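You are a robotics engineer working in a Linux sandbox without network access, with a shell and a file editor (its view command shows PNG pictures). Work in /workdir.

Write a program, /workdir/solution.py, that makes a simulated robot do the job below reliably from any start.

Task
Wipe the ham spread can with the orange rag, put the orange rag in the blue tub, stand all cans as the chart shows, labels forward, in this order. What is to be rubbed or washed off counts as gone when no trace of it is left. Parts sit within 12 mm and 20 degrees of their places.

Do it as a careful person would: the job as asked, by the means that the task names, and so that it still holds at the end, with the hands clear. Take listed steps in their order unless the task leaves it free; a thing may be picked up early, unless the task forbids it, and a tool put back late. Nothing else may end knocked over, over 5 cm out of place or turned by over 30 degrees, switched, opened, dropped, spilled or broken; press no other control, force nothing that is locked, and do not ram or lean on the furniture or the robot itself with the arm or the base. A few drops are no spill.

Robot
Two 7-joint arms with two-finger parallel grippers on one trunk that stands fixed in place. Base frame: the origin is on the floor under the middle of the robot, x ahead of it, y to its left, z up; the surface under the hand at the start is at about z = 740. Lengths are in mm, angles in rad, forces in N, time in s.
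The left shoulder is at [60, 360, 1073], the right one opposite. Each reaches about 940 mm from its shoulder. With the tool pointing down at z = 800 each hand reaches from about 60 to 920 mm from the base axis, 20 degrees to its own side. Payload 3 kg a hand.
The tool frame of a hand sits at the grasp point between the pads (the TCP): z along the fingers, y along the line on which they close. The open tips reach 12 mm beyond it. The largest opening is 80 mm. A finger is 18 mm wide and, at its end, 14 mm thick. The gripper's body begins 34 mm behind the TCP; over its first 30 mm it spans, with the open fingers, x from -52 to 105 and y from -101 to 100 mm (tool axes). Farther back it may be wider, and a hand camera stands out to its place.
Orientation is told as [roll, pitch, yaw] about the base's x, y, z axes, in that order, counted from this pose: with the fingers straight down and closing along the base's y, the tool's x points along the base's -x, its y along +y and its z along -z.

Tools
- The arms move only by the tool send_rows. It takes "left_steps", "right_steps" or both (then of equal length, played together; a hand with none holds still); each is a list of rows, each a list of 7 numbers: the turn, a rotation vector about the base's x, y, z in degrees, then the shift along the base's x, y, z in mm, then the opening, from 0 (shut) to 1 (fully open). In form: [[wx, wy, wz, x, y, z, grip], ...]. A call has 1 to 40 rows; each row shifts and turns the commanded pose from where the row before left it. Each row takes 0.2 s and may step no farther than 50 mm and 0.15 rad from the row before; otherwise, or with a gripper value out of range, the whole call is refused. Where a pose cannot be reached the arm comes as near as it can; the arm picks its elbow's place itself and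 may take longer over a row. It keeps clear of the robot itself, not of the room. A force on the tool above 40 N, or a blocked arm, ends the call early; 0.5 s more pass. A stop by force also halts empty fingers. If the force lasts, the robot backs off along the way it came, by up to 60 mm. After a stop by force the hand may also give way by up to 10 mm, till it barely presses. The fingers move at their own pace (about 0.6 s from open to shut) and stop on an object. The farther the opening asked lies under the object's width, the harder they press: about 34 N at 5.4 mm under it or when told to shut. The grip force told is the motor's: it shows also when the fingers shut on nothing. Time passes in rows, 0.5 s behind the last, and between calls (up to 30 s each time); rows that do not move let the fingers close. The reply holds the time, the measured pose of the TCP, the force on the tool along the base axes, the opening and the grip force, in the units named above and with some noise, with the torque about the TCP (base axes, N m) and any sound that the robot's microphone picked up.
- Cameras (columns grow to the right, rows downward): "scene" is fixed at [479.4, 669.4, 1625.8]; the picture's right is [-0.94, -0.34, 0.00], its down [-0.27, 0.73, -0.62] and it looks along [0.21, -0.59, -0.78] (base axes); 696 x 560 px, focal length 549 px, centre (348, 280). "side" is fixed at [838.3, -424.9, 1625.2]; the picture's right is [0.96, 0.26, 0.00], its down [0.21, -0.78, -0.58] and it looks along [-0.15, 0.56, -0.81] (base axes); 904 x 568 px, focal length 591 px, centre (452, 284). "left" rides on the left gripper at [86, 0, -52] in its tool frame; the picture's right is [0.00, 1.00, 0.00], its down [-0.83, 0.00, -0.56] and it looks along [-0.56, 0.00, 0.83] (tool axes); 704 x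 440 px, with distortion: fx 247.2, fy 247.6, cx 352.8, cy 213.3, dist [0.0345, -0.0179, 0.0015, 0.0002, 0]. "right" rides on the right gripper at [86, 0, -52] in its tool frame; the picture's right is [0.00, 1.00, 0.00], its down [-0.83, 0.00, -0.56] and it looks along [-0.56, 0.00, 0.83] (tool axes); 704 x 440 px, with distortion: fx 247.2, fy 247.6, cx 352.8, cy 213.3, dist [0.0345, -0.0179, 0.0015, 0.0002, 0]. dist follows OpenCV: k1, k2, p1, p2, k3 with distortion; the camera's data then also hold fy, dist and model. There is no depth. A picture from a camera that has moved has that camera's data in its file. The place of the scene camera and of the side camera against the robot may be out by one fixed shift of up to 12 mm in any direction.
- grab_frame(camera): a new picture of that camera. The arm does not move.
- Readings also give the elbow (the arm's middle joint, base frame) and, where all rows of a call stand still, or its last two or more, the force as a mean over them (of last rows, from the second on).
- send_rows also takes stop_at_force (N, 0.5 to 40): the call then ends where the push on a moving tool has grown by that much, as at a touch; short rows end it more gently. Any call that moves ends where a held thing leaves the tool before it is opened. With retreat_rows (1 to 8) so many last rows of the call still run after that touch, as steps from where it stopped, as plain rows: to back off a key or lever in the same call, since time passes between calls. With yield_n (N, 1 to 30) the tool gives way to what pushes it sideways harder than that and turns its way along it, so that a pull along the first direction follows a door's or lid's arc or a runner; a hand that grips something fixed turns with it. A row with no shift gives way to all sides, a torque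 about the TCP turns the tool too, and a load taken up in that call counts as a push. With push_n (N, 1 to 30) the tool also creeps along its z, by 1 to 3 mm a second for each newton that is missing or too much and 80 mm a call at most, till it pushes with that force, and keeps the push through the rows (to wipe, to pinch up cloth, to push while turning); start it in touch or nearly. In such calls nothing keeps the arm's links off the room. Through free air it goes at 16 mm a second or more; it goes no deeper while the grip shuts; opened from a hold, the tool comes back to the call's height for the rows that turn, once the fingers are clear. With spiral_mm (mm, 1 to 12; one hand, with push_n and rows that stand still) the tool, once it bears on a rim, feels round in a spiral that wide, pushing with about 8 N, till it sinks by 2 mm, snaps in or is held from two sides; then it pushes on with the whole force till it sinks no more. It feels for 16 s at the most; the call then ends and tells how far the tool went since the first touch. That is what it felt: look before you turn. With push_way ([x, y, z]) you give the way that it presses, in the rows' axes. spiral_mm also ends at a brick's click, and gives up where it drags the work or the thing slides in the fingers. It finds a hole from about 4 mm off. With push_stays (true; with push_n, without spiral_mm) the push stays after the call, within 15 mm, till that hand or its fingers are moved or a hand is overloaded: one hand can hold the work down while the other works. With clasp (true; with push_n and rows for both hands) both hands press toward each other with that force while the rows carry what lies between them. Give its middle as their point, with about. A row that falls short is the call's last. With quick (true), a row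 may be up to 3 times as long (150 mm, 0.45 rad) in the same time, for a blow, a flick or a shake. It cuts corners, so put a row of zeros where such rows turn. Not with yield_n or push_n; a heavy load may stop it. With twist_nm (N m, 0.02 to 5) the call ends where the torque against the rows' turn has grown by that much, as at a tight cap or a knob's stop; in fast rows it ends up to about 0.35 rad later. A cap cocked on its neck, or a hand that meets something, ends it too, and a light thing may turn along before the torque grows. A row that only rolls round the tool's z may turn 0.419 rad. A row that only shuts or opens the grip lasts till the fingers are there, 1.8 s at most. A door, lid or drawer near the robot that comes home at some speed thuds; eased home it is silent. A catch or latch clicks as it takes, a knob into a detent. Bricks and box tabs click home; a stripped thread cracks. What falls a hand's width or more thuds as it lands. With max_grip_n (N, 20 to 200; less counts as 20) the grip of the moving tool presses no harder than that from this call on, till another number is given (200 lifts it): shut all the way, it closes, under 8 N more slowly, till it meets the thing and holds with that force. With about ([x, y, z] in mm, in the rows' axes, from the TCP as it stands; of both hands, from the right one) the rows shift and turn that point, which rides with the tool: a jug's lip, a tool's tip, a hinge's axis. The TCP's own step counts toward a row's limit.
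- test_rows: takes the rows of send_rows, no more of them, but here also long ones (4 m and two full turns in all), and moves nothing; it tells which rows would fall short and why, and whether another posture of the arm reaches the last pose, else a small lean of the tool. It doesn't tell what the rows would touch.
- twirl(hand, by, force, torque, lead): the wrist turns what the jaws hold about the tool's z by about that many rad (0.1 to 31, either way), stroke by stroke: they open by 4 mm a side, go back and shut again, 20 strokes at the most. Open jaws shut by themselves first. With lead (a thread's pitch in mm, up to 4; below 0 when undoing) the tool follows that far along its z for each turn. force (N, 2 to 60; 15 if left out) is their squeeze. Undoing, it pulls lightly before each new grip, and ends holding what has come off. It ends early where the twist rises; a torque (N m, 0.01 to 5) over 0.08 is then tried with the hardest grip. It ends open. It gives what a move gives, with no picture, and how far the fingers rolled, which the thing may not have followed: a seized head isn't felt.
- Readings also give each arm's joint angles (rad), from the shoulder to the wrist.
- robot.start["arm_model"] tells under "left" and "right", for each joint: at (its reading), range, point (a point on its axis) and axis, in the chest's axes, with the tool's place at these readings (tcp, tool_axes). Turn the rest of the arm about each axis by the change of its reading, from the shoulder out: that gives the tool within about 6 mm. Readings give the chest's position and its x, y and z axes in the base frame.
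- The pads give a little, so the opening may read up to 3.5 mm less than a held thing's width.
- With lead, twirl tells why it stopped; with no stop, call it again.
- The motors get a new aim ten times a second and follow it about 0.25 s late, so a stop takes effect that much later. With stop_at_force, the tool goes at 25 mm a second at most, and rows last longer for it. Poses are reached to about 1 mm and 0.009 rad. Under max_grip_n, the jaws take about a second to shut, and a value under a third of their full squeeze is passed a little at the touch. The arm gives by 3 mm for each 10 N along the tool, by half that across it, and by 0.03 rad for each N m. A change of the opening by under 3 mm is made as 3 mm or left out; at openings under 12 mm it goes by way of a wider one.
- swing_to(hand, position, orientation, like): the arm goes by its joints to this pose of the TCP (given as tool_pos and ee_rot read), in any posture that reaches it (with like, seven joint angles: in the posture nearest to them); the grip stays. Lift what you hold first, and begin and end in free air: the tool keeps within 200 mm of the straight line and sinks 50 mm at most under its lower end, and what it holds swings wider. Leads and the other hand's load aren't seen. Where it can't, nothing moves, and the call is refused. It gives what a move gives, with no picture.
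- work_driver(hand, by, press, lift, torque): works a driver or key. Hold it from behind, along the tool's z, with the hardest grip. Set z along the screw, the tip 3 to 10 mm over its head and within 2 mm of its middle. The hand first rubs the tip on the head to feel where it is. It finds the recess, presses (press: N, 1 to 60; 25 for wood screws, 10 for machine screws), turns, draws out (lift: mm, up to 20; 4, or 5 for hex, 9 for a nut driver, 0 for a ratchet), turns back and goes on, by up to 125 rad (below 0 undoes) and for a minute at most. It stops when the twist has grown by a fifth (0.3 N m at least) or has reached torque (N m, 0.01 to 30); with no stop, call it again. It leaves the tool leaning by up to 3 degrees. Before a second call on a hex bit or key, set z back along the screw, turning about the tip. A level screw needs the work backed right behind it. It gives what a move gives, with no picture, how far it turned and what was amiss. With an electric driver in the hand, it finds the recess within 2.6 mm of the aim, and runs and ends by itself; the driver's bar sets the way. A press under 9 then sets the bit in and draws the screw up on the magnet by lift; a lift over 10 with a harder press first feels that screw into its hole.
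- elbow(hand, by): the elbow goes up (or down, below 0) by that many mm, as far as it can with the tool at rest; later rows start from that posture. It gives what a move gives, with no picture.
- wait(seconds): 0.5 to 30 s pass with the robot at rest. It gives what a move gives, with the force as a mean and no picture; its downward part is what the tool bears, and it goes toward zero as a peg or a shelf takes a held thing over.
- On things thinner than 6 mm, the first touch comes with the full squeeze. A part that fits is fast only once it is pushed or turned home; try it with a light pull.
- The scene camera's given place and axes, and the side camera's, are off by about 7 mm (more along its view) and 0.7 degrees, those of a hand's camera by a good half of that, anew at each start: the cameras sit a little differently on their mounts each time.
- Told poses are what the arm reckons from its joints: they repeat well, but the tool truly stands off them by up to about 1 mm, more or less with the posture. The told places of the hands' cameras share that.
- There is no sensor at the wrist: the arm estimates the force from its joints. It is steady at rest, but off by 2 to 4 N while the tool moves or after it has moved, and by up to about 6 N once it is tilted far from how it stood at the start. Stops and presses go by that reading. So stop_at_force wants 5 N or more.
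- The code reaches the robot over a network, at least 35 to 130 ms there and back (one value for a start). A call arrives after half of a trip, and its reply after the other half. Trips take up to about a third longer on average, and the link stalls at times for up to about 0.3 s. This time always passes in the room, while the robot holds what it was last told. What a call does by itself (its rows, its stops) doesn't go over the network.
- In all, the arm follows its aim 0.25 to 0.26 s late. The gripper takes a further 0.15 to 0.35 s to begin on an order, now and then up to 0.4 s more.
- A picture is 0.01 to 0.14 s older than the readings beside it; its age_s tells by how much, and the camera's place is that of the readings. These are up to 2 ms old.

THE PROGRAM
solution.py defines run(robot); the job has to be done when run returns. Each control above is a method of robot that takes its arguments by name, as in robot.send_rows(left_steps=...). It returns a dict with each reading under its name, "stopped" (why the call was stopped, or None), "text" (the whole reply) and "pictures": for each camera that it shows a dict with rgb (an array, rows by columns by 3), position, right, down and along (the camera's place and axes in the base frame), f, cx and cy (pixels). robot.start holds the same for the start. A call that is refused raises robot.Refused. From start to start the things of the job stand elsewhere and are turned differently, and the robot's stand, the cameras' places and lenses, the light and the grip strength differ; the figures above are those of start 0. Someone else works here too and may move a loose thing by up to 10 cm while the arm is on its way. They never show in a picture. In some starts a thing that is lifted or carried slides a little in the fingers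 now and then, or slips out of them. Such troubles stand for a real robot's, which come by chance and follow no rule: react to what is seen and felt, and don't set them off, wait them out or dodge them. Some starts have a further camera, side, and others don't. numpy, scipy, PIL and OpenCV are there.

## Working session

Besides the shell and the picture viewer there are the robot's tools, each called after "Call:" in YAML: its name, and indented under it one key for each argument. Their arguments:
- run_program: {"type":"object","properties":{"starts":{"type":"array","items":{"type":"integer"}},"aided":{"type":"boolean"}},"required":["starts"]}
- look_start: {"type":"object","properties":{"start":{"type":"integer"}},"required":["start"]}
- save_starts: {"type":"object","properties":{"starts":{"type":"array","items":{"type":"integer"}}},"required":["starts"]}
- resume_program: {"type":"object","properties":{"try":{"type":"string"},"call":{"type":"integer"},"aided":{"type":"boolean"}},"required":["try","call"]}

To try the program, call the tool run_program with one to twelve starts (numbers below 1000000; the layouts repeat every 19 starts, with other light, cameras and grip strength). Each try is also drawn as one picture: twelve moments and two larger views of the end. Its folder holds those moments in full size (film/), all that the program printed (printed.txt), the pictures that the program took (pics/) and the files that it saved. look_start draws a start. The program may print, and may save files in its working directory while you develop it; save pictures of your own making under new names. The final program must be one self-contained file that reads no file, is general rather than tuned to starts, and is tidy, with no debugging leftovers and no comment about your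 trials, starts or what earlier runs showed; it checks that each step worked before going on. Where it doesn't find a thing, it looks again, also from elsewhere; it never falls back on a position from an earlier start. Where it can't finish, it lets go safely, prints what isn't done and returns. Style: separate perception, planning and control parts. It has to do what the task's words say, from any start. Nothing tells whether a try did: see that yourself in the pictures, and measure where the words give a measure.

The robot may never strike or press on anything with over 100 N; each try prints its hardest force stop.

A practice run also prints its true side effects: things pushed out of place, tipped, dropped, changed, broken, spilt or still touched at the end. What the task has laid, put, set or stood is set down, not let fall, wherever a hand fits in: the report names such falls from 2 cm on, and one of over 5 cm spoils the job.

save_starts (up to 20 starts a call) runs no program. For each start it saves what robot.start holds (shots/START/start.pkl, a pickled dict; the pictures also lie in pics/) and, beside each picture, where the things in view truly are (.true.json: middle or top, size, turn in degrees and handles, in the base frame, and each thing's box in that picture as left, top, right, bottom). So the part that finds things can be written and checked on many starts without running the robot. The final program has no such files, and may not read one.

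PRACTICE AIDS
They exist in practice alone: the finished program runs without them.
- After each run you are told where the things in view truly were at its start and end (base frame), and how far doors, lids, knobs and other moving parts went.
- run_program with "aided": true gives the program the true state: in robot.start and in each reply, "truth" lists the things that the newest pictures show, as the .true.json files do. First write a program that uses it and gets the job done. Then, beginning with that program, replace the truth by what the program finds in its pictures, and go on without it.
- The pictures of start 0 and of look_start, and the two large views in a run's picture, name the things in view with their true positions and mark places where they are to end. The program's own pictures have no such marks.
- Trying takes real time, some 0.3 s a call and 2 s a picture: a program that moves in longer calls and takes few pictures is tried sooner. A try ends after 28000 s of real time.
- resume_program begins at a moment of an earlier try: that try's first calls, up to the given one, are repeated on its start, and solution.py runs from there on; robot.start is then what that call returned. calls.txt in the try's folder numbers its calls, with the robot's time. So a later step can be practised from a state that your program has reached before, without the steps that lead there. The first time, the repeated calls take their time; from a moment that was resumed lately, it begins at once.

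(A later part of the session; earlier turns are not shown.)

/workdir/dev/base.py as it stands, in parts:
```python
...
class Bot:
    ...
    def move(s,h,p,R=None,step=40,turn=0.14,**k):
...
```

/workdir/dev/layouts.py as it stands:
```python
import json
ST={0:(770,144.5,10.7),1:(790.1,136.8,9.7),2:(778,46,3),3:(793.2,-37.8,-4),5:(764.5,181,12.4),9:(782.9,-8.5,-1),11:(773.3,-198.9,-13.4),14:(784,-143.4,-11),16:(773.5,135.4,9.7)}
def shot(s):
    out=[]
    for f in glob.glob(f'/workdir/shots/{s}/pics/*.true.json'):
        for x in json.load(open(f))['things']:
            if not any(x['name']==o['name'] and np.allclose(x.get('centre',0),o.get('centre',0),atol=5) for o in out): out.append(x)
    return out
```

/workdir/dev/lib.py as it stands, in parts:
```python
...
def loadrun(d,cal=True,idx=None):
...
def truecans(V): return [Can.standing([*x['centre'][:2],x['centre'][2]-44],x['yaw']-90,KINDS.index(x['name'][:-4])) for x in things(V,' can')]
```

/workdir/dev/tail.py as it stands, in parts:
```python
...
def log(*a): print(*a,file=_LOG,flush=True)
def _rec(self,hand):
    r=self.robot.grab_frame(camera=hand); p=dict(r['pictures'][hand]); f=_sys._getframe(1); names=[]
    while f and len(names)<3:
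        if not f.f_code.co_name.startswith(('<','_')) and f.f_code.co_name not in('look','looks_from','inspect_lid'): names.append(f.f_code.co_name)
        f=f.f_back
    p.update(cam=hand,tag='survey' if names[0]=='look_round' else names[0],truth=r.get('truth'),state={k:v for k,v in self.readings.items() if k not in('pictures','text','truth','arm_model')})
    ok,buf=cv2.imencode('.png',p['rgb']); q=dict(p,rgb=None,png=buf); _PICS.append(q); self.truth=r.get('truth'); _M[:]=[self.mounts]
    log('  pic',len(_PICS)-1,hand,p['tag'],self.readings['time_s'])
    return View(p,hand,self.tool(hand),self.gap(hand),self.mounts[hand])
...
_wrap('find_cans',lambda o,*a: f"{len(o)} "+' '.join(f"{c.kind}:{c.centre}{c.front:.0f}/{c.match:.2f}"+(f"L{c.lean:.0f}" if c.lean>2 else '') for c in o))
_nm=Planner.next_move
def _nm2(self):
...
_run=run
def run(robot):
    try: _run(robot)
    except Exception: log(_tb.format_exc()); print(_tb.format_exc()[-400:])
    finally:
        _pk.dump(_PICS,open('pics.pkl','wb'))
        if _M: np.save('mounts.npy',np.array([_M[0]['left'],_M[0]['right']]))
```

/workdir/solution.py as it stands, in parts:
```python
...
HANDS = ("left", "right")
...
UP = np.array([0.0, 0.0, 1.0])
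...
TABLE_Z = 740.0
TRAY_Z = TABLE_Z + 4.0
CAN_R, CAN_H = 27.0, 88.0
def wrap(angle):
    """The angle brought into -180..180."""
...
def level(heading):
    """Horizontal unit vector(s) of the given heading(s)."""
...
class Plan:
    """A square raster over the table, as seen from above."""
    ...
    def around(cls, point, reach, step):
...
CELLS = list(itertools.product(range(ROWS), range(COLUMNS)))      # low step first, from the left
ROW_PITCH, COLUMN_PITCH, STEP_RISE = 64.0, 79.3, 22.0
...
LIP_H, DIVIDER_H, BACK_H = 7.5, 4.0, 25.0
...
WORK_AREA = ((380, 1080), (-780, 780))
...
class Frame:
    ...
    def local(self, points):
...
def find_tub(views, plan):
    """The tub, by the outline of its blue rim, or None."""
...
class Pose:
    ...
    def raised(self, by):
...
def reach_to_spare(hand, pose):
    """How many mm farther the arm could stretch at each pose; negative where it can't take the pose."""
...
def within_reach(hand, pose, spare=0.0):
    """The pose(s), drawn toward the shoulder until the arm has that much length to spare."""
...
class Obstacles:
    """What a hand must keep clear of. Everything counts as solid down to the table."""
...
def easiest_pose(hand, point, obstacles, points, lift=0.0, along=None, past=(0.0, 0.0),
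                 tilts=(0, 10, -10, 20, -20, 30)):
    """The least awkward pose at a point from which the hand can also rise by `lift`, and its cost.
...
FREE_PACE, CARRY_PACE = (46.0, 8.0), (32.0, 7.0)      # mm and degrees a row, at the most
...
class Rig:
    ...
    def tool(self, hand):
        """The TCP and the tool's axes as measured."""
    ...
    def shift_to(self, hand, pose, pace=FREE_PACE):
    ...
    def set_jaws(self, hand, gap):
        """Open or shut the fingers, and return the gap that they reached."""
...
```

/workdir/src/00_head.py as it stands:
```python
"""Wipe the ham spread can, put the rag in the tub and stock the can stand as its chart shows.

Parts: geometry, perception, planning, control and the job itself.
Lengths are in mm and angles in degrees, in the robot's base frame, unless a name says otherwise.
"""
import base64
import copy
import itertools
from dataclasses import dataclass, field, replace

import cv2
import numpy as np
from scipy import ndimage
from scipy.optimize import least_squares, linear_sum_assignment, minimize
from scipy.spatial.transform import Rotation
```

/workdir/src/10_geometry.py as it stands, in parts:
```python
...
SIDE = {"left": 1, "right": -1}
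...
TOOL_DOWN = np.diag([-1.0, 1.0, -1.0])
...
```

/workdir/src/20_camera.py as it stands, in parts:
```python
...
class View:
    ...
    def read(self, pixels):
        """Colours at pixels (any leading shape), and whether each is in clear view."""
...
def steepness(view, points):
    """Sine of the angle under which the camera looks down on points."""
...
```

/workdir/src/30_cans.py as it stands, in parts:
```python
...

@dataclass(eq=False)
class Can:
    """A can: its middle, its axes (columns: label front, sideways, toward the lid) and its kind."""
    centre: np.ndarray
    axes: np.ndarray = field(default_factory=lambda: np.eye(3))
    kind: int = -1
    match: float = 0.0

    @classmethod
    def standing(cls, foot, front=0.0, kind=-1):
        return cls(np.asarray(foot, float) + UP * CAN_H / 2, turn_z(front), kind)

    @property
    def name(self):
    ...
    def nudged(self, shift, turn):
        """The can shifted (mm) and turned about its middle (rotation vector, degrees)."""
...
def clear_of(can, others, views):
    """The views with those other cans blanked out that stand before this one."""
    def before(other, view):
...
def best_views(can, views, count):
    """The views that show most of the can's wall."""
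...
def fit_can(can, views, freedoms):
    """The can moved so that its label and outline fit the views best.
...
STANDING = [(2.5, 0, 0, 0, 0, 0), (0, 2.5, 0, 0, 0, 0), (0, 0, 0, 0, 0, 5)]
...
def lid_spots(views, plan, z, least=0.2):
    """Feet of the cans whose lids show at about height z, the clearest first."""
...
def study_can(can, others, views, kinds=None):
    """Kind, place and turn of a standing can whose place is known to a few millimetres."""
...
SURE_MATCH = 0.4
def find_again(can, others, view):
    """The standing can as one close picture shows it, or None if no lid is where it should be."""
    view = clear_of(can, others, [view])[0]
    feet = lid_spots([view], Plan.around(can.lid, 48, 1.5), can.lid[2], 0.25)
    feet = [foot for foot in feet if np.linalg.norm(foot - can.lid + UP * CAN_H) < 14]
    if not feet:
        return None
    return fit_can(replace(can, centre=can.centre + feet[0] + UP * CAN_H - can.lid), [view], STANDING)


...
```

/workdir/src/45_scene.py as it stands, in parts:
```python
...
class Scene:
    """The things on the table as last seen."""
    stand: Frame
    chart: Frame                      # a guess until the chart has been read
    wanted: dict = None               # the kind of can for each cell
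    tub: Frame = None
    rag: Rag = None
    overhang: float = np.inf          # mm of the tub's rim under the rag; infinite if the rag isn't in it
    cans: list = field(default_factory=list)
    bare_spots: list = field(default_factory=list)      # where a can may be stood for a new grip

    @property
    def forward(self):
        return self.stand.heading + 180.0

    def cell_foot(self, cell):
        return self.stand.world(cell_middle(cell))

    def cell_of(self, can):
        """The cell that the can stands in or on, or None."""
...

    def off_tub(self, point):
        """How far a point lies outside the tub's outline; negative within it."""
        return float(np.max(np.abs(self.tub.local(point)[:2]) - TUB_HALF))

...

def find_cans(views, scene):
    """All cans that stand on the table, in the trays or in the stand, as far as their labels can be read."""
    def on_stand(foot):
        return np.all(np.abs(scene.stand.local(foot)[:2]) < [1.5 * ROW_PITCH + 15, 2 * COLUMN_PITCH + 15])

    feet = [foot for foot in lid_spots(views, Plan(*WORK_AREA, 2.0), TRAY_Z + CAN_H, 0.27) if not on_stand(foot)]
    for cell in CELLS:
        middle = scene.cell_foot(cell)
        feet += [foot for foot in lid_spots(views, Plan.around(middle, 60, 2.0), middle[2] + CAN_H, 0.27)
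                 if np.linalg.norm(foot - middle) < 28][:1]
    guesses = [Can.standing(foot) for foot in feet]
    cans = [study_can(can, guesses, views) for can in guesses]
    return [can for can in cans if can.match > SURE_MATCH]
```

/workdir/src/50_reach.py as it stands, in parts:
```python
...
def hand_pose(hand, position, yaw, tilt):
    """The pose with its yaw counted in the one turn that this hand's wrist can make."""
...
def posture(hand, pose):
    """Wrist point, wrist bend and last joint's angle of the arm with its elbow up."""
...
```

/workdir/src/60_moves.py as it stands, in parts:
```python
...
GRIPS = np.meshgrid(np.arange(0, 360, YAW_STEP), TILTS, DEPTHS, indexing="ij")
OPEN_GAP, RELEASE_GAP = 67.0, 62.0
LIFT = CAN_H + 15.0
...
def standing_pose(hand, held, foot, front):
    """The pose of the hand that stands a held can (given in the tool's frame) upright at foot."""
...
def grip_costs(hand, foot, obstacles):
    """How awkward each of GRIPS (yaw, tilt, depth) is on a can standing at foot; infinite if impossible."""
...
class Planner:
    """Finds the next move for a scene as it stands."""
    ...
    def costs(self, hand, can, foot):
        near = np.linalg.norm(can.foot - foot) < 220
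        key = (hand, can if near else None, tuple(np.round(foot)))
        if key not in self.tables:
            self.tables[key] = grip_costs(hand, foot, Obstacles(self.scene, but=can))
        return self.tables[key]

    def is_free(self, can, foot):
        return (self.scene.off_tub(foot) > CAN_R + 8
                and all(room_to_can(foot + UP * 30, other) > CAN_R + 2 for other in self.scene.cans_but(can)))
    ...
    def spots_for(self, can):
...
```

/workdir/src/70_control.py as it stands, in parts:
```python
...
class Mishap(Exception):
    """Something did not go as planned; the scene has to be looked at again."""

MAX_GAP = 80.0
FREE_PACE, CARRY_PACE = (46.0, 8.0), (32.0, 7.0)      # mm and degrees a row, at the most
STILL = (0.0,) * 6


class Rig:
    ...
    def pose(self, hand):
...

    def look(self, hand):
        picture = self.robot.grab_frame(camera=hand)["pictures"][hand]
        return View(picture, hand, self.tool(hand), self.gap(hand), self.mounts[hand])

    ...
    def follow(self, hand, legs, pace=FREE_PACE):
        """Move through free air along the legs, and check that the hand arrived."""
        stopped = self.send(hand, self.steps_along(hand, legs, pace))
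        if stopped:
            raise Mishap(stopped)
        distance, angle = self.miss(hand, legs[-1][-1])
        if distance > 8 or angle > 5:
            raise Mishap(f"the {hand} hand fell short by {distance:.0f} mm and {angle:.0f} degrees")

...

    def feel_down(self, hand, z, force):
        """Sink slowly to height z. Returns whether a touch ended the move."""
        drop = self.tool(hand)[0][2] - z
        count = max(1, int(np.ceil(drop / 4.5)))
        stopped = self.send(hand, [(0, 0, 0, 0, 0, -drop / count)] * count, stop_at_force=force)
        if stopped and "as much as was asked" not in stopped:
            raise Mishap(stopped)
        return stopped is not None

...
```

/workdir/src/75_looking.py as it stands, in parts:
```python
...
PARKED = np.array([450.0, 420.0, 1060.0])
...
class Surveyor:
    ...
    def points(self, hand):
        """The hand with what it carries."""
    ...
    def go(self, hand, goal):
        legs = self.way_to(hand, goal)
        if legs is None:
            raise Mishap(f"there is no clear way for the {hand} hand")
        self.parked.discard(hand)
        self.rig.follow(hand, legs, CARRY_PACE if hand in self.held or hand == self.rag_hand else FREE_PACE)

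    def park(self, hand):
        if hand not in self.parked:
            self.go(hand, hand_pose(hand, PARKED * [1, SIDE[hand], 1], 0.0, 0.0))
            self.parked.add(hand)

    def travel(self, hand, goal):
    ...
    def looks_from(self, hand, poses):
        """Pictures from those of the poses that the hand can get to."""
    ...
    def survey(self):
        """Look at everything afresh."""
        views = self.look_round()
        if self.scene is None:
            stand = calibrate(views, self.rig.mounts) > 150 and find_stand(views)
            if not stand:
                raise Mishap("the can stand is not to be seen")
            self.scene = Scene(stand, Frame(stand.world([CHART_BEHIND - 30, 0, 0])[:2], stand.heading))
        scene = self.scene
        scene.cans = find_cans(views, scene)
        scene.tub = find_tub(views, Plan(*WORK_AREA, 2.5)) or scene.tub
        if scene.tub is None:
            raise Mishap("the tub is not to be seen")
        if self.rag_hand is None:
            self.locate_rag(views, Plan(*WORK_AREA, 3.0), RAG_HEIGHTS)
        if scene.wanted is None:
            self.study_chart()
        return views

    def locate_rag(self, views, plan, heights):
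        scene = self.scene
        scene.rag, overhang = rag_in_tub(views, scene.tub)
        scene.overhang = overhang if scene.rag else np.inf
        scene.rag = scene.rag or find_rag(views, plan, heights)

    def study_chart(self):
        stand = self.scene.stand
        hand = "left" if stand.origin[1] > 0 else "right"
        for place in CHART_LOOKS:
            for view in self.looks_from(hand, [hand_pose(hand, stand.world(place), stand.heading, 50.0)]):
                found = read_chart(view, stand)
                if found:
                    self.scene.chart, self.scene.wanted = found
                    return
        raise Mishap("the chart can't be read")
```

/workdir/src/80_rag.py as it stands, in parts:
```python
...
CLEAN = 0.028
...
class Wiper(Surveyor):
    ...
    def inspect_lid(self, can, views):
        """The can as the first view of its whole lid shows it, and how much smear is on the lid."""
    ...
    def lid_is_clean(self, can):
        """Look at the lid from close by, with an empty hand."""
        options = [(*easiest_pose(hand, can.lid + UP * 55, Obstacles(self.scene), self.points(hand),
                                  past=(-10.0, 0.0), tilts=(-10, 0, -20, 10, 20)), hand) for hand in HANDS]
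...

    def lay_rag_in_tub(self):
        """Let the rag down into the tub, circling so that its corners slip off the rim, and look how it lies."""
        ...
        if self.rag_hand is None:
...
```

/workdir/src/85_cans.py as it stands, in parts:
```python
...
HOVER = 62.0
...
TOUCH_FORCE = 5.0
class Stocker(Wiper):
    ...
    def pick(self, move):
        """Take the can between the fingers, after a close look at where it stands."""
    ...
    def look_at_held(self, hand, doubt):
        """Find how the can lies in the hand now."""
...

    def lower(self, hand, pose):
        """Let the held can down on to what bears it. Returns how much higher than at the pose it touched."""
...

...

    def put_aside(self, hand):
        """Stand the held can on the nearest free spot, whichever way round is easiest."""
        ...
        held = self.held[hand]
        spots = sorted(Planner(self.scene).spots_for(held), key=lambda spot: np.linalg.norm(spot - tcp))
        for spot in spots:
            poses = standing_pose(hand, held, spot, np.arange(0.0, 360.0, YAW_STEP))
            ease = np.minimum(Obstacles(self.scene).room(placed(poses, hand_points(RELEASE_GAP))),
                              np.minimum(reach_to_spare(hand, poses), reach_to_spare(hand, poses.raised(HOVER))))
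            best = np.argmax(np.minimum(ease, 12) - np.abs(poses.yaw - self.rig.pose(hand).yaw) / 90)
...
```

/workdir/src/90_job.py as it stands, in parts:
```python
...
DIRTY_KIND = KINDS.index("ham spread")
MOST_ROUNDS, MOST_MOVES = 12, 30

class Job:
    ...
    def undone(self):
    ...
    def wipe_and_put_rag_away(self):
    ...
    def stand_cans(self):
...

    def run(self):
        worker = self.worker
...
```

```bash
cd /workdir && python3 - <<'E'
import re
def sub(f,a,b,n=1):
    s=open(f).read(); assert s.count(a)>=1,(f,a); open(f,'w').write(s.replace(a,b) if n==0 else s.replace(a,b,n))
sub('src/00_head.py','least_squares, linear_sum_assignment, minimize','least_squares, minimize')
sub('src/30_cans.py','''    """The standing can as one close picture shows it, or None if no lid is where it should be."""
    view = clear_of(can, others, [view])[0]
''','''    """The standing can as one close picture shows it, or None if it is not where it should be."""
    if steepness(view, can.lid) < 0.5:                  # the lid shows too flat: go by the label
        seen = study_can(can, others, [view], [can.kind])
        return seen if seen.match > SURE_MATCH else None
    view = clear_of(can, others, [view])[0]
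''')
sub('src/70_control.py','''STILL = (0.0,) * 6
''','''STILL = (0.0,) * 6
ELBOW_UP = [0.0, 0.0, 0.0, 2.3, 0.0, 1.0, 0.0]         # joint angles (rad) of an arm in its usual posture
''')
sub('src/70_control.py','''    def look(self, hand):
        picture''','''    def twist(self, hand):
        """How far the upper arm has rolled away from the posture with the elbow up, in rad."""
        return abs(self.readings[hand + "_joint angles"][2])

    def look(self, hand):
        picture''')
sub('src/70_control.py','''    def feel_down(self''','''    def raise_elbow(self, hand):
        self.readings = self.robot.elbow(hand=hand, by=150)

    def swing_to(self, hand, pose):
        """Go by the joints to a pose in free air, ending with the elbow up."""
        turn = Rotation.from_matrix(pose.axes @ TOOL_DOWN).as_euler("xyz")
        self.readings = self.robot.swing_to(hand=hand, position=pose.position.tolist(),
                                            orientation=turn.tolist(), like=ELBOW_UP)

    def feel_down(self''')
sub('src/75_looking.py','''        self.parked.discard(hand)
        self.rig.follow''','''        self.parked.discard(hand)
        if self.rig.twist(hand) > 0.65:
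            self.rig.raise_elbow(hand)
        self.rig.follow''')
sub('src/75_looking.py','''        if hand not in self.parked:
            self.go(hand, hand_pose(hand, PARKED * [1, SIDE[hand], 1], 0.0, 0.0))
            self.parked.add(hand)
''','''        """Take the hand out of the way, and bring its arm back into the usual posture."""
        if hand in self.parked:
            return
        rig, rest = self.rig, hand_pose(hand, PARKED * [1, SIDE[hand], 1], 0.0, 0.0)
        try:
            self.go(hand, rest)
        except FellShort:
            rig.swing_to(hand, rest)
        if rig.twist(hand) > 0.3:
            rig.swing_to(hand, rest)
        self.parked.add(hand)
''')
sub('src/70_control.py','''MAX_GAP = 80.0''','''class FellShort(Mishap):
    """An arm could not take a pose."""


MAX_GAP = 80.0''')
sub('src/70_control.py','raise Mishap(f"the {hand} hand fell short','raise FellShort(f"the {hand} hand fell short')
E
cat > dev/t7.py <<'E'
exec(open('/workdir/dev/lib.py').read()); exec(open('/workdir/dev/layouts.py').read())
for s in map(int,sys.argv[1:]):
    V,m=loadrun(f'runs/006_start{s}'); V=V[:14]; T=truecans(V); o=[]; t=time.time()
    for c in T:
        near = sorted(V, key=lambda view: np.linalg.norm(view.position - c.centre))[:8]
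        vs = best_views(c, clear_of(c, T, near), 3)
        f=fit_can(c.nudged((1,-1,-2),(0,0,0)),vs,STANDING+[(0,0,3,0,0,0)])
        o.append(f.centre[2]-c.centre[2])
    print(s,round(time.time()-t),np.round(o,1),flush=True)
E
export OMP_NUM_THREADS=1; (python3 dev/t7.py 1 2 3 5 & python3 dev/t7.py 9 11 14 16; wait)
```

```text
9 3 [-0.3 -0.8 -0.4 -0.8 -1.1 -0.5 -0.4 -0.6 -1.1 -0.2 -0.1  0. ]
1 3 [ 0.6 -0.8 -1.1 -1.2 -1.2 -0.8 -1.8  0.1 -0.   0.4  0.4  0.4]
11 3 [ 0.2 -0.5  0.2  0.2  0.4 -0.6 -1.1 -0.  -0.2 -0.1  0.5 -0.3]
2 3 [ 0.  -1.1 -0.7 -1.1 -0.6 -0.9 -0.7 -0.4  0.2  0.3  0.3  0.2]
14 4 [ 1.5  0.5  0.7  0.6  0.9  2.   1.9  1.3  0.   1.3  1.1 -0.1]
3 4 [0.4 0.4 1.  0.7 0.6 0.7 0.7 0.3 0.5 0.4 0.8 0.9]
5 3 [ 0.2 -1.8 -1.8 -1.1 -0.9 -1.9 -1.3 -0.2 -0.9 -0.4 -0.5 -0.8]
16 4 [ 0.8  1.1  0.7  1.4  0.9  0.5  1.4  0.2  0.3 -0.1  0.   0.2]
```

```bash
cd /workdir && cat > dev/ed.py <<'E'
def sub(f,a,b,n=1):
    f='/workdir/src/'+f if '/' not in f else f
    s=open(f).read(); assert s.count(a)>=1,(f,a); open(f,'w').write(s.replace(a,b) if n==0 else s.replace(a,b,n))
def between(f,start,end,new):
    f='/workdir/src/'+f if '/' not in f else f
    s=open(f).read(); i=s.index(start); j=s.index(end,i) if end else len(s); open(f,'w').write(s[:i]+new+s[j:])
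E
python3 - <<'E'
exec(open('/workdir/dev/ed.py').read())
between('45_scene.py','def find_cans',None,'''def find_cans(views, scene):
    """The cans that stand on the table, in the trays or in the stand; one with an unread label has no kind."""
    feet = [foot for foot in lid_spots(views, Plan(*WORK_AREA, 2.0), TRAY_Z + CAN_H, 0.27)
            if scene.off_stand(foot) > 15]
    for cell in CELLS:
        middle = scene.cell_foot(cell)
        feet += [foot for foot in lid_spots(views, Plan.around(middle, 60, 2.0), middle[2] + CAN_H, 0.27)
                 if np.linalg.norm(foot - middle) < 28][:1]
    lids = [Can.standing(foot) for foot in feet]
    missed = [Can.standing(can.foot) for can in scene.cans
              if can.lean < 8 and all(np.linalg.norm((can.foot - foot)[:2]) > 50 for foot in feet)]
    cans = [study_can(can, lids, views) for can in lids + missed]
    sure = [can for can in cans if can.match > SURE_MATCH]
    unread = [replace(can, kind=NO_KIND) for can in cans[:len(lids)] if can.match <= SURE_MATCH]
    return sure + unread[:max(0, len(CELLS) - len(sure))]
''')
sub('45_scene.py','''    def off_tub(self''','''    def off_stand(self, point):
        """How far a point lies outside the stand's outline; negative within it."""
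        return float(np.max(np.abs(self.stand.local(point)[:2]) - [1.5 * ROW_PITCH, 2 * COLUMN_PITCH]))

    def off_tub(self''')
sub('45_scene.py','''for a new grip
''','''for a new grip
    bad_grips: list = field(default_factory=list)       # hand, foot and yaw of each grip that went wrong
''')
sub('30_cans.py','''@dataclass(eq=False)
class Can:''','''NO_KIND = -1


@dataclass(eq=False)
class Can:''')
sub('30_cans.py','kind: int = -1','kind: int = NO_KIND')
sub('30_cans.py','front=0.0, kind=-1','front=0.0, kind=NO_KIND')
sub('60_moves.py','''            self.tables[key] = grip_costs(hand, foot, Obstacles(self.scene, but=can))
''','''            self.tables[key] = grip_costs(hand, foot, Obstacles(self.scene, but=can))
            for bad_hand, bad_foot, bad_yaw in self.scene.bad_grips:
                if bad_hand == hand and np.linalg.norm(bad_foot - foot) < 8:
                    self.tables[key] += 1.5 * (np.abs(wrap(GRIPS[0] - bad_yaw)) < 25)
''')
sub('75_looking.py','''        scene.cans = find_cans(views, scene)
        scene.tub = find_tub(views, Plan(*WORK_AREA, 2.5)) or scene.tub
        if scene.tub is None:
            raise Mishap("the tub is not to be seen")
''','''        scene.tub = find_tub(views, Plan(*WORK_AREA, 2.5)) or scene.tub
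        if scene.tub is None:
            raise Mishap("the tub is not to be seen")
        self.locate_cans(views)
''')
sub('75_looking.py','''            self.study_chart()
        return views
''','''            self.study_chart()

    def locate_cans(self, views):
        """Find the cans; if one is missing, look closely at unread labels and at where cans stood before."""
        scene = self.scene
        before, scene.cans = scene.cans, find_cans(views, scene)
        if sum(can.kind != NO_KIND for can in scene.cans) < len(CELLS):
            doubtful = [can for can in scene.cans if can.kind == NO_KIND]
            gone = [old for old in before if all(np.linalg.norm(old.centre - can.centre) > 50 for can in scene.cans)]
            scene.cans += gone
            for can in doubtful + gone:
                views = views + self.close_look(can.lid + UP * 60, -30.0, (20, 10, 30, 0, 37))
            scene.cans = find_cans(views, scene)

    def close_look(self, point, beyond, tilts):
        """A picture, or none, taken by the empty hand that gets most easily to about that point."""
        options = [(*easiest_pose(hand, point, Obstacles(self.scene), self.points(hand), past=(beyond, 0.0),
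                                  tilts=tilts), hand) for hand in HANDS if hand != self.rag_hand]
        pose, _, hand = min(options, key=lambda option: option[1] + (option[2] in self.parked))
        return self.looks_from(hand, [pose])
''')
between('80_rag.py','''        options = [(*easiest_pose(hand, can.lid + UP * 55''','''    def lay_rag_in_tub''','''        return self.inspect_lid(can, self.close_look(can.lid + UP * 55, -10.0, (-10, 0, -20, 10, 20)))[1] < CLEAN

''')
between('85_cans.py','    def lower(self','    def put_aside','''    def lower(self, hand, foot, front):
        """Let the held can down on to foot, looking twice how it lies in the hand. Returns the hand's pose."""
        rig = self.rig
        for height, end, force in ((LIFT, 24.0, 12.0), (24.0, -9.0, TOUCH_FORCE)):
            self.look_at_held(hand, 3.0)
            pose = standing_pose(hand, self.held[hand], foot, front)
            rig.shift_to(hand, pose.raised(height), (20.0, 5.0))
            if rig.feel_down(hand, pose.position[2] + end, force):
                return pose
        raise Mishap("the can found nothing to stand on")

    def place(self, hand, foot, front):
        """Stand the held can at foot with its label toward front, and see that it stands there."""
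        rig, scene = self.rig, self.scene
        for miss in (0.0, -3.0, 3.0):
            self.travel(hand, standing_pose(hand, self.held[hand], foot, front).raised(LIFT))
            pose = self.lower(hand, foot + miss * level(scene.stand.heading), front)
            if rig.tool(hand)[0][2] < pose.position[2] + LIP_H - 1.2:
                break
        else:
            scene.bad_grips.append((hand, foot, pose.yaw))
            raise Mishap("the can does not go down into its place")
        can = Can.standing(foot, front, self.held[hand].kind)
        rig.set_jaws(hand, RELEASE_GAP)
        del self.held[hand]
        scene.cans.append(can)
        rig.shift_to(hand, within_reach(hand, pose.raised(HOVER)), CARRY_PACE)
        seen = find_again(can, scene.cans, self.look(hand))
        if seen is None:
            raise Mishap(f"the {can.name} does not stand where it was put")
        scene.cans[-1] = seen

    def carry_out(self, move):
        try:
            self.pick(move)
        except Mishap:
            self.scene.bad_grips.append((move.hand, move.can.foot, move.yaw))
            raise
        self.place(move.hand, move.foot, move.front)

''')
sub('85_cans.py','''        spots = sorted(Planner(self.scene).spots_for(held), key=lambda spot: np.linalg.norm(spot - tcp))
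''','''
        def bother(spot):
            return np.linalg.norm(spot - tcp) + 500 * sum(np.linalg.norm(spot - grip[1]) < 8 for grip in self.scene.bad_grips)

        spots = sorted(Planner(self.scene).spots_for(held), key=bother)
''')
sub('85_cans.py','reach_to_spare(hand, poses.raised(HOVER))))','reach_to_spare(hand, poses.raised(LIFT))))')
open('/workdir/src/85_cans.py','a').write('''
    def let_go(self, hand):
        """Set down what the hand still holds on whatever is under it."""
        rig, start = self.rig, self.rig.pose(hand)
        if hand in self.held or hand == self.rag_hand:
            rig.feel_down(hand, TABLE_Z + 30, 6.0)
            rig.set_jaws(hand, RELEASE_GAP)
            self.held.pop(hand, None)
            self.rag_hand = None if hand == self.rag_hand else self.rag_hand
            rig.shift_to(hand, start)
''')
between('90_job.py','    def run(self):','def run(robot)','''    def attempt(self, action, *arguments):
        """Carry out an action. Returns whether it went through without a mishap."""
        try:
            action(*arguments)
        except (Mishap, self.worker.rig.robot.Refused) as trouble:
            print("Mishap:", trouble)
            return False
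        return True

    def work(self):
        self.wipe_and_put_rag_away()
        self.stand_cans()

    def run(self):
        worker = self.worker
        for _ in range(MOST_ROUNDS):
            if self.attempt(worker.free_hands) and self.attempt(worker.survey):
                if not self.undone():
                    break
                self.attempt(self.work)
        self.attempt(worker.free_hands)
        for action, hand in itertools.product((worker.let_go, worker.park), HANDS):
            self.attempt(action, hand)
        for part in self.undone():
            print("Not done:", part)


''')
sub('90_job.py','MOST_ROUNDS, MOST_MOVES = 12, 30','MOST_ROUNDS, MOST_MOVES = 16, 30')
sub('/workdir/dev/tail.py',"cv2.imencode('.png',p['rgb'])","cv2.imencode('.jpg',p['rgb'],[cv2.IMWRITE_JPEG_QUALITY,93,cv2.IMWRITE_JPEG_SAMPLING_FACTOR,cv2.IMWRITE_JPEG_SAMPLING_FACTOR_444])")
sub('/workdir/dev/tail.py',"_nm=Planner","""for _n in('raise_elbow','swing_to'):
    def _mk(n,f):
        def g(self,hand,*a):
            q=self.twist(hand); p=self.tool(hand)[0]; f(self,hand,*a); log('  '+n,hand,q,'->',self.twist(hand),self.tool(hand)[0]-p,self.readings['stopped'])
        return g
    setattr(Rig,_n,_mk(_n,getattr(Rig,_n)))
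_nm=Planner""")
E
cat dev/show.py; cat src/*.py dev/tail.py > solution.py; python3 -m pyflakes solution.py 2>/dev/null | head; python3 -c "
import ast;ast.parse(open('/workdir/solution.py').read())"
```

```text
import pickle,sys,numpy as np,cv2
def sheet(ims,cols,out='/workdir/dev/v.png',labels=None,scale=1):
    h=max(i.shape[0] for i in ims); w=max(i.shape[1] for i in ims)
    rows=-(-len(ims)//cols); m=np.zeros((rows*h,cols*w,3),np.uint8)
    for k,i in enumerate(ims):
        i=np.ascontiguousarray(i).copy()
        if i.ndim==2: i=np.dstack([i]*3)
        if labels is not None: cv2.putText(i,str(labels[k]),(3,16),0,0.55,(255,0,255),2)
        m[k//cols*h:k//cols*h+i.shape[0],k%cols*w:k%cols*w+i.shape[1]]=i
    if scale!=1: m=cv2.resize(m,None,fx=scale,fy=scale,interpolation=cv2.INTER_AREA if scale<1 else cv2.INTER_CUBIC)
    cv2.imwrite(out,m[...,::-1])
if __name__=='__main__':
    P=pickle.load(open(sys.argv[1],'rb')); idx=eval(sys.argv[2]) if len(sys.argv)>2 else range(len(P))
    sheet([P[i]['rgb'] if P[i]['rgb'] is not None else cv2.imdecode(P[i]['png'],1) for i in idx],int(sys.argv[3]) if len(sys.argv)>3 else 2,labels=[f"{i} {P[i].get('tag','')}" for i in idx],scale=float(sys.argv[4]) if len(sys.argv)>4 else 1)
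```

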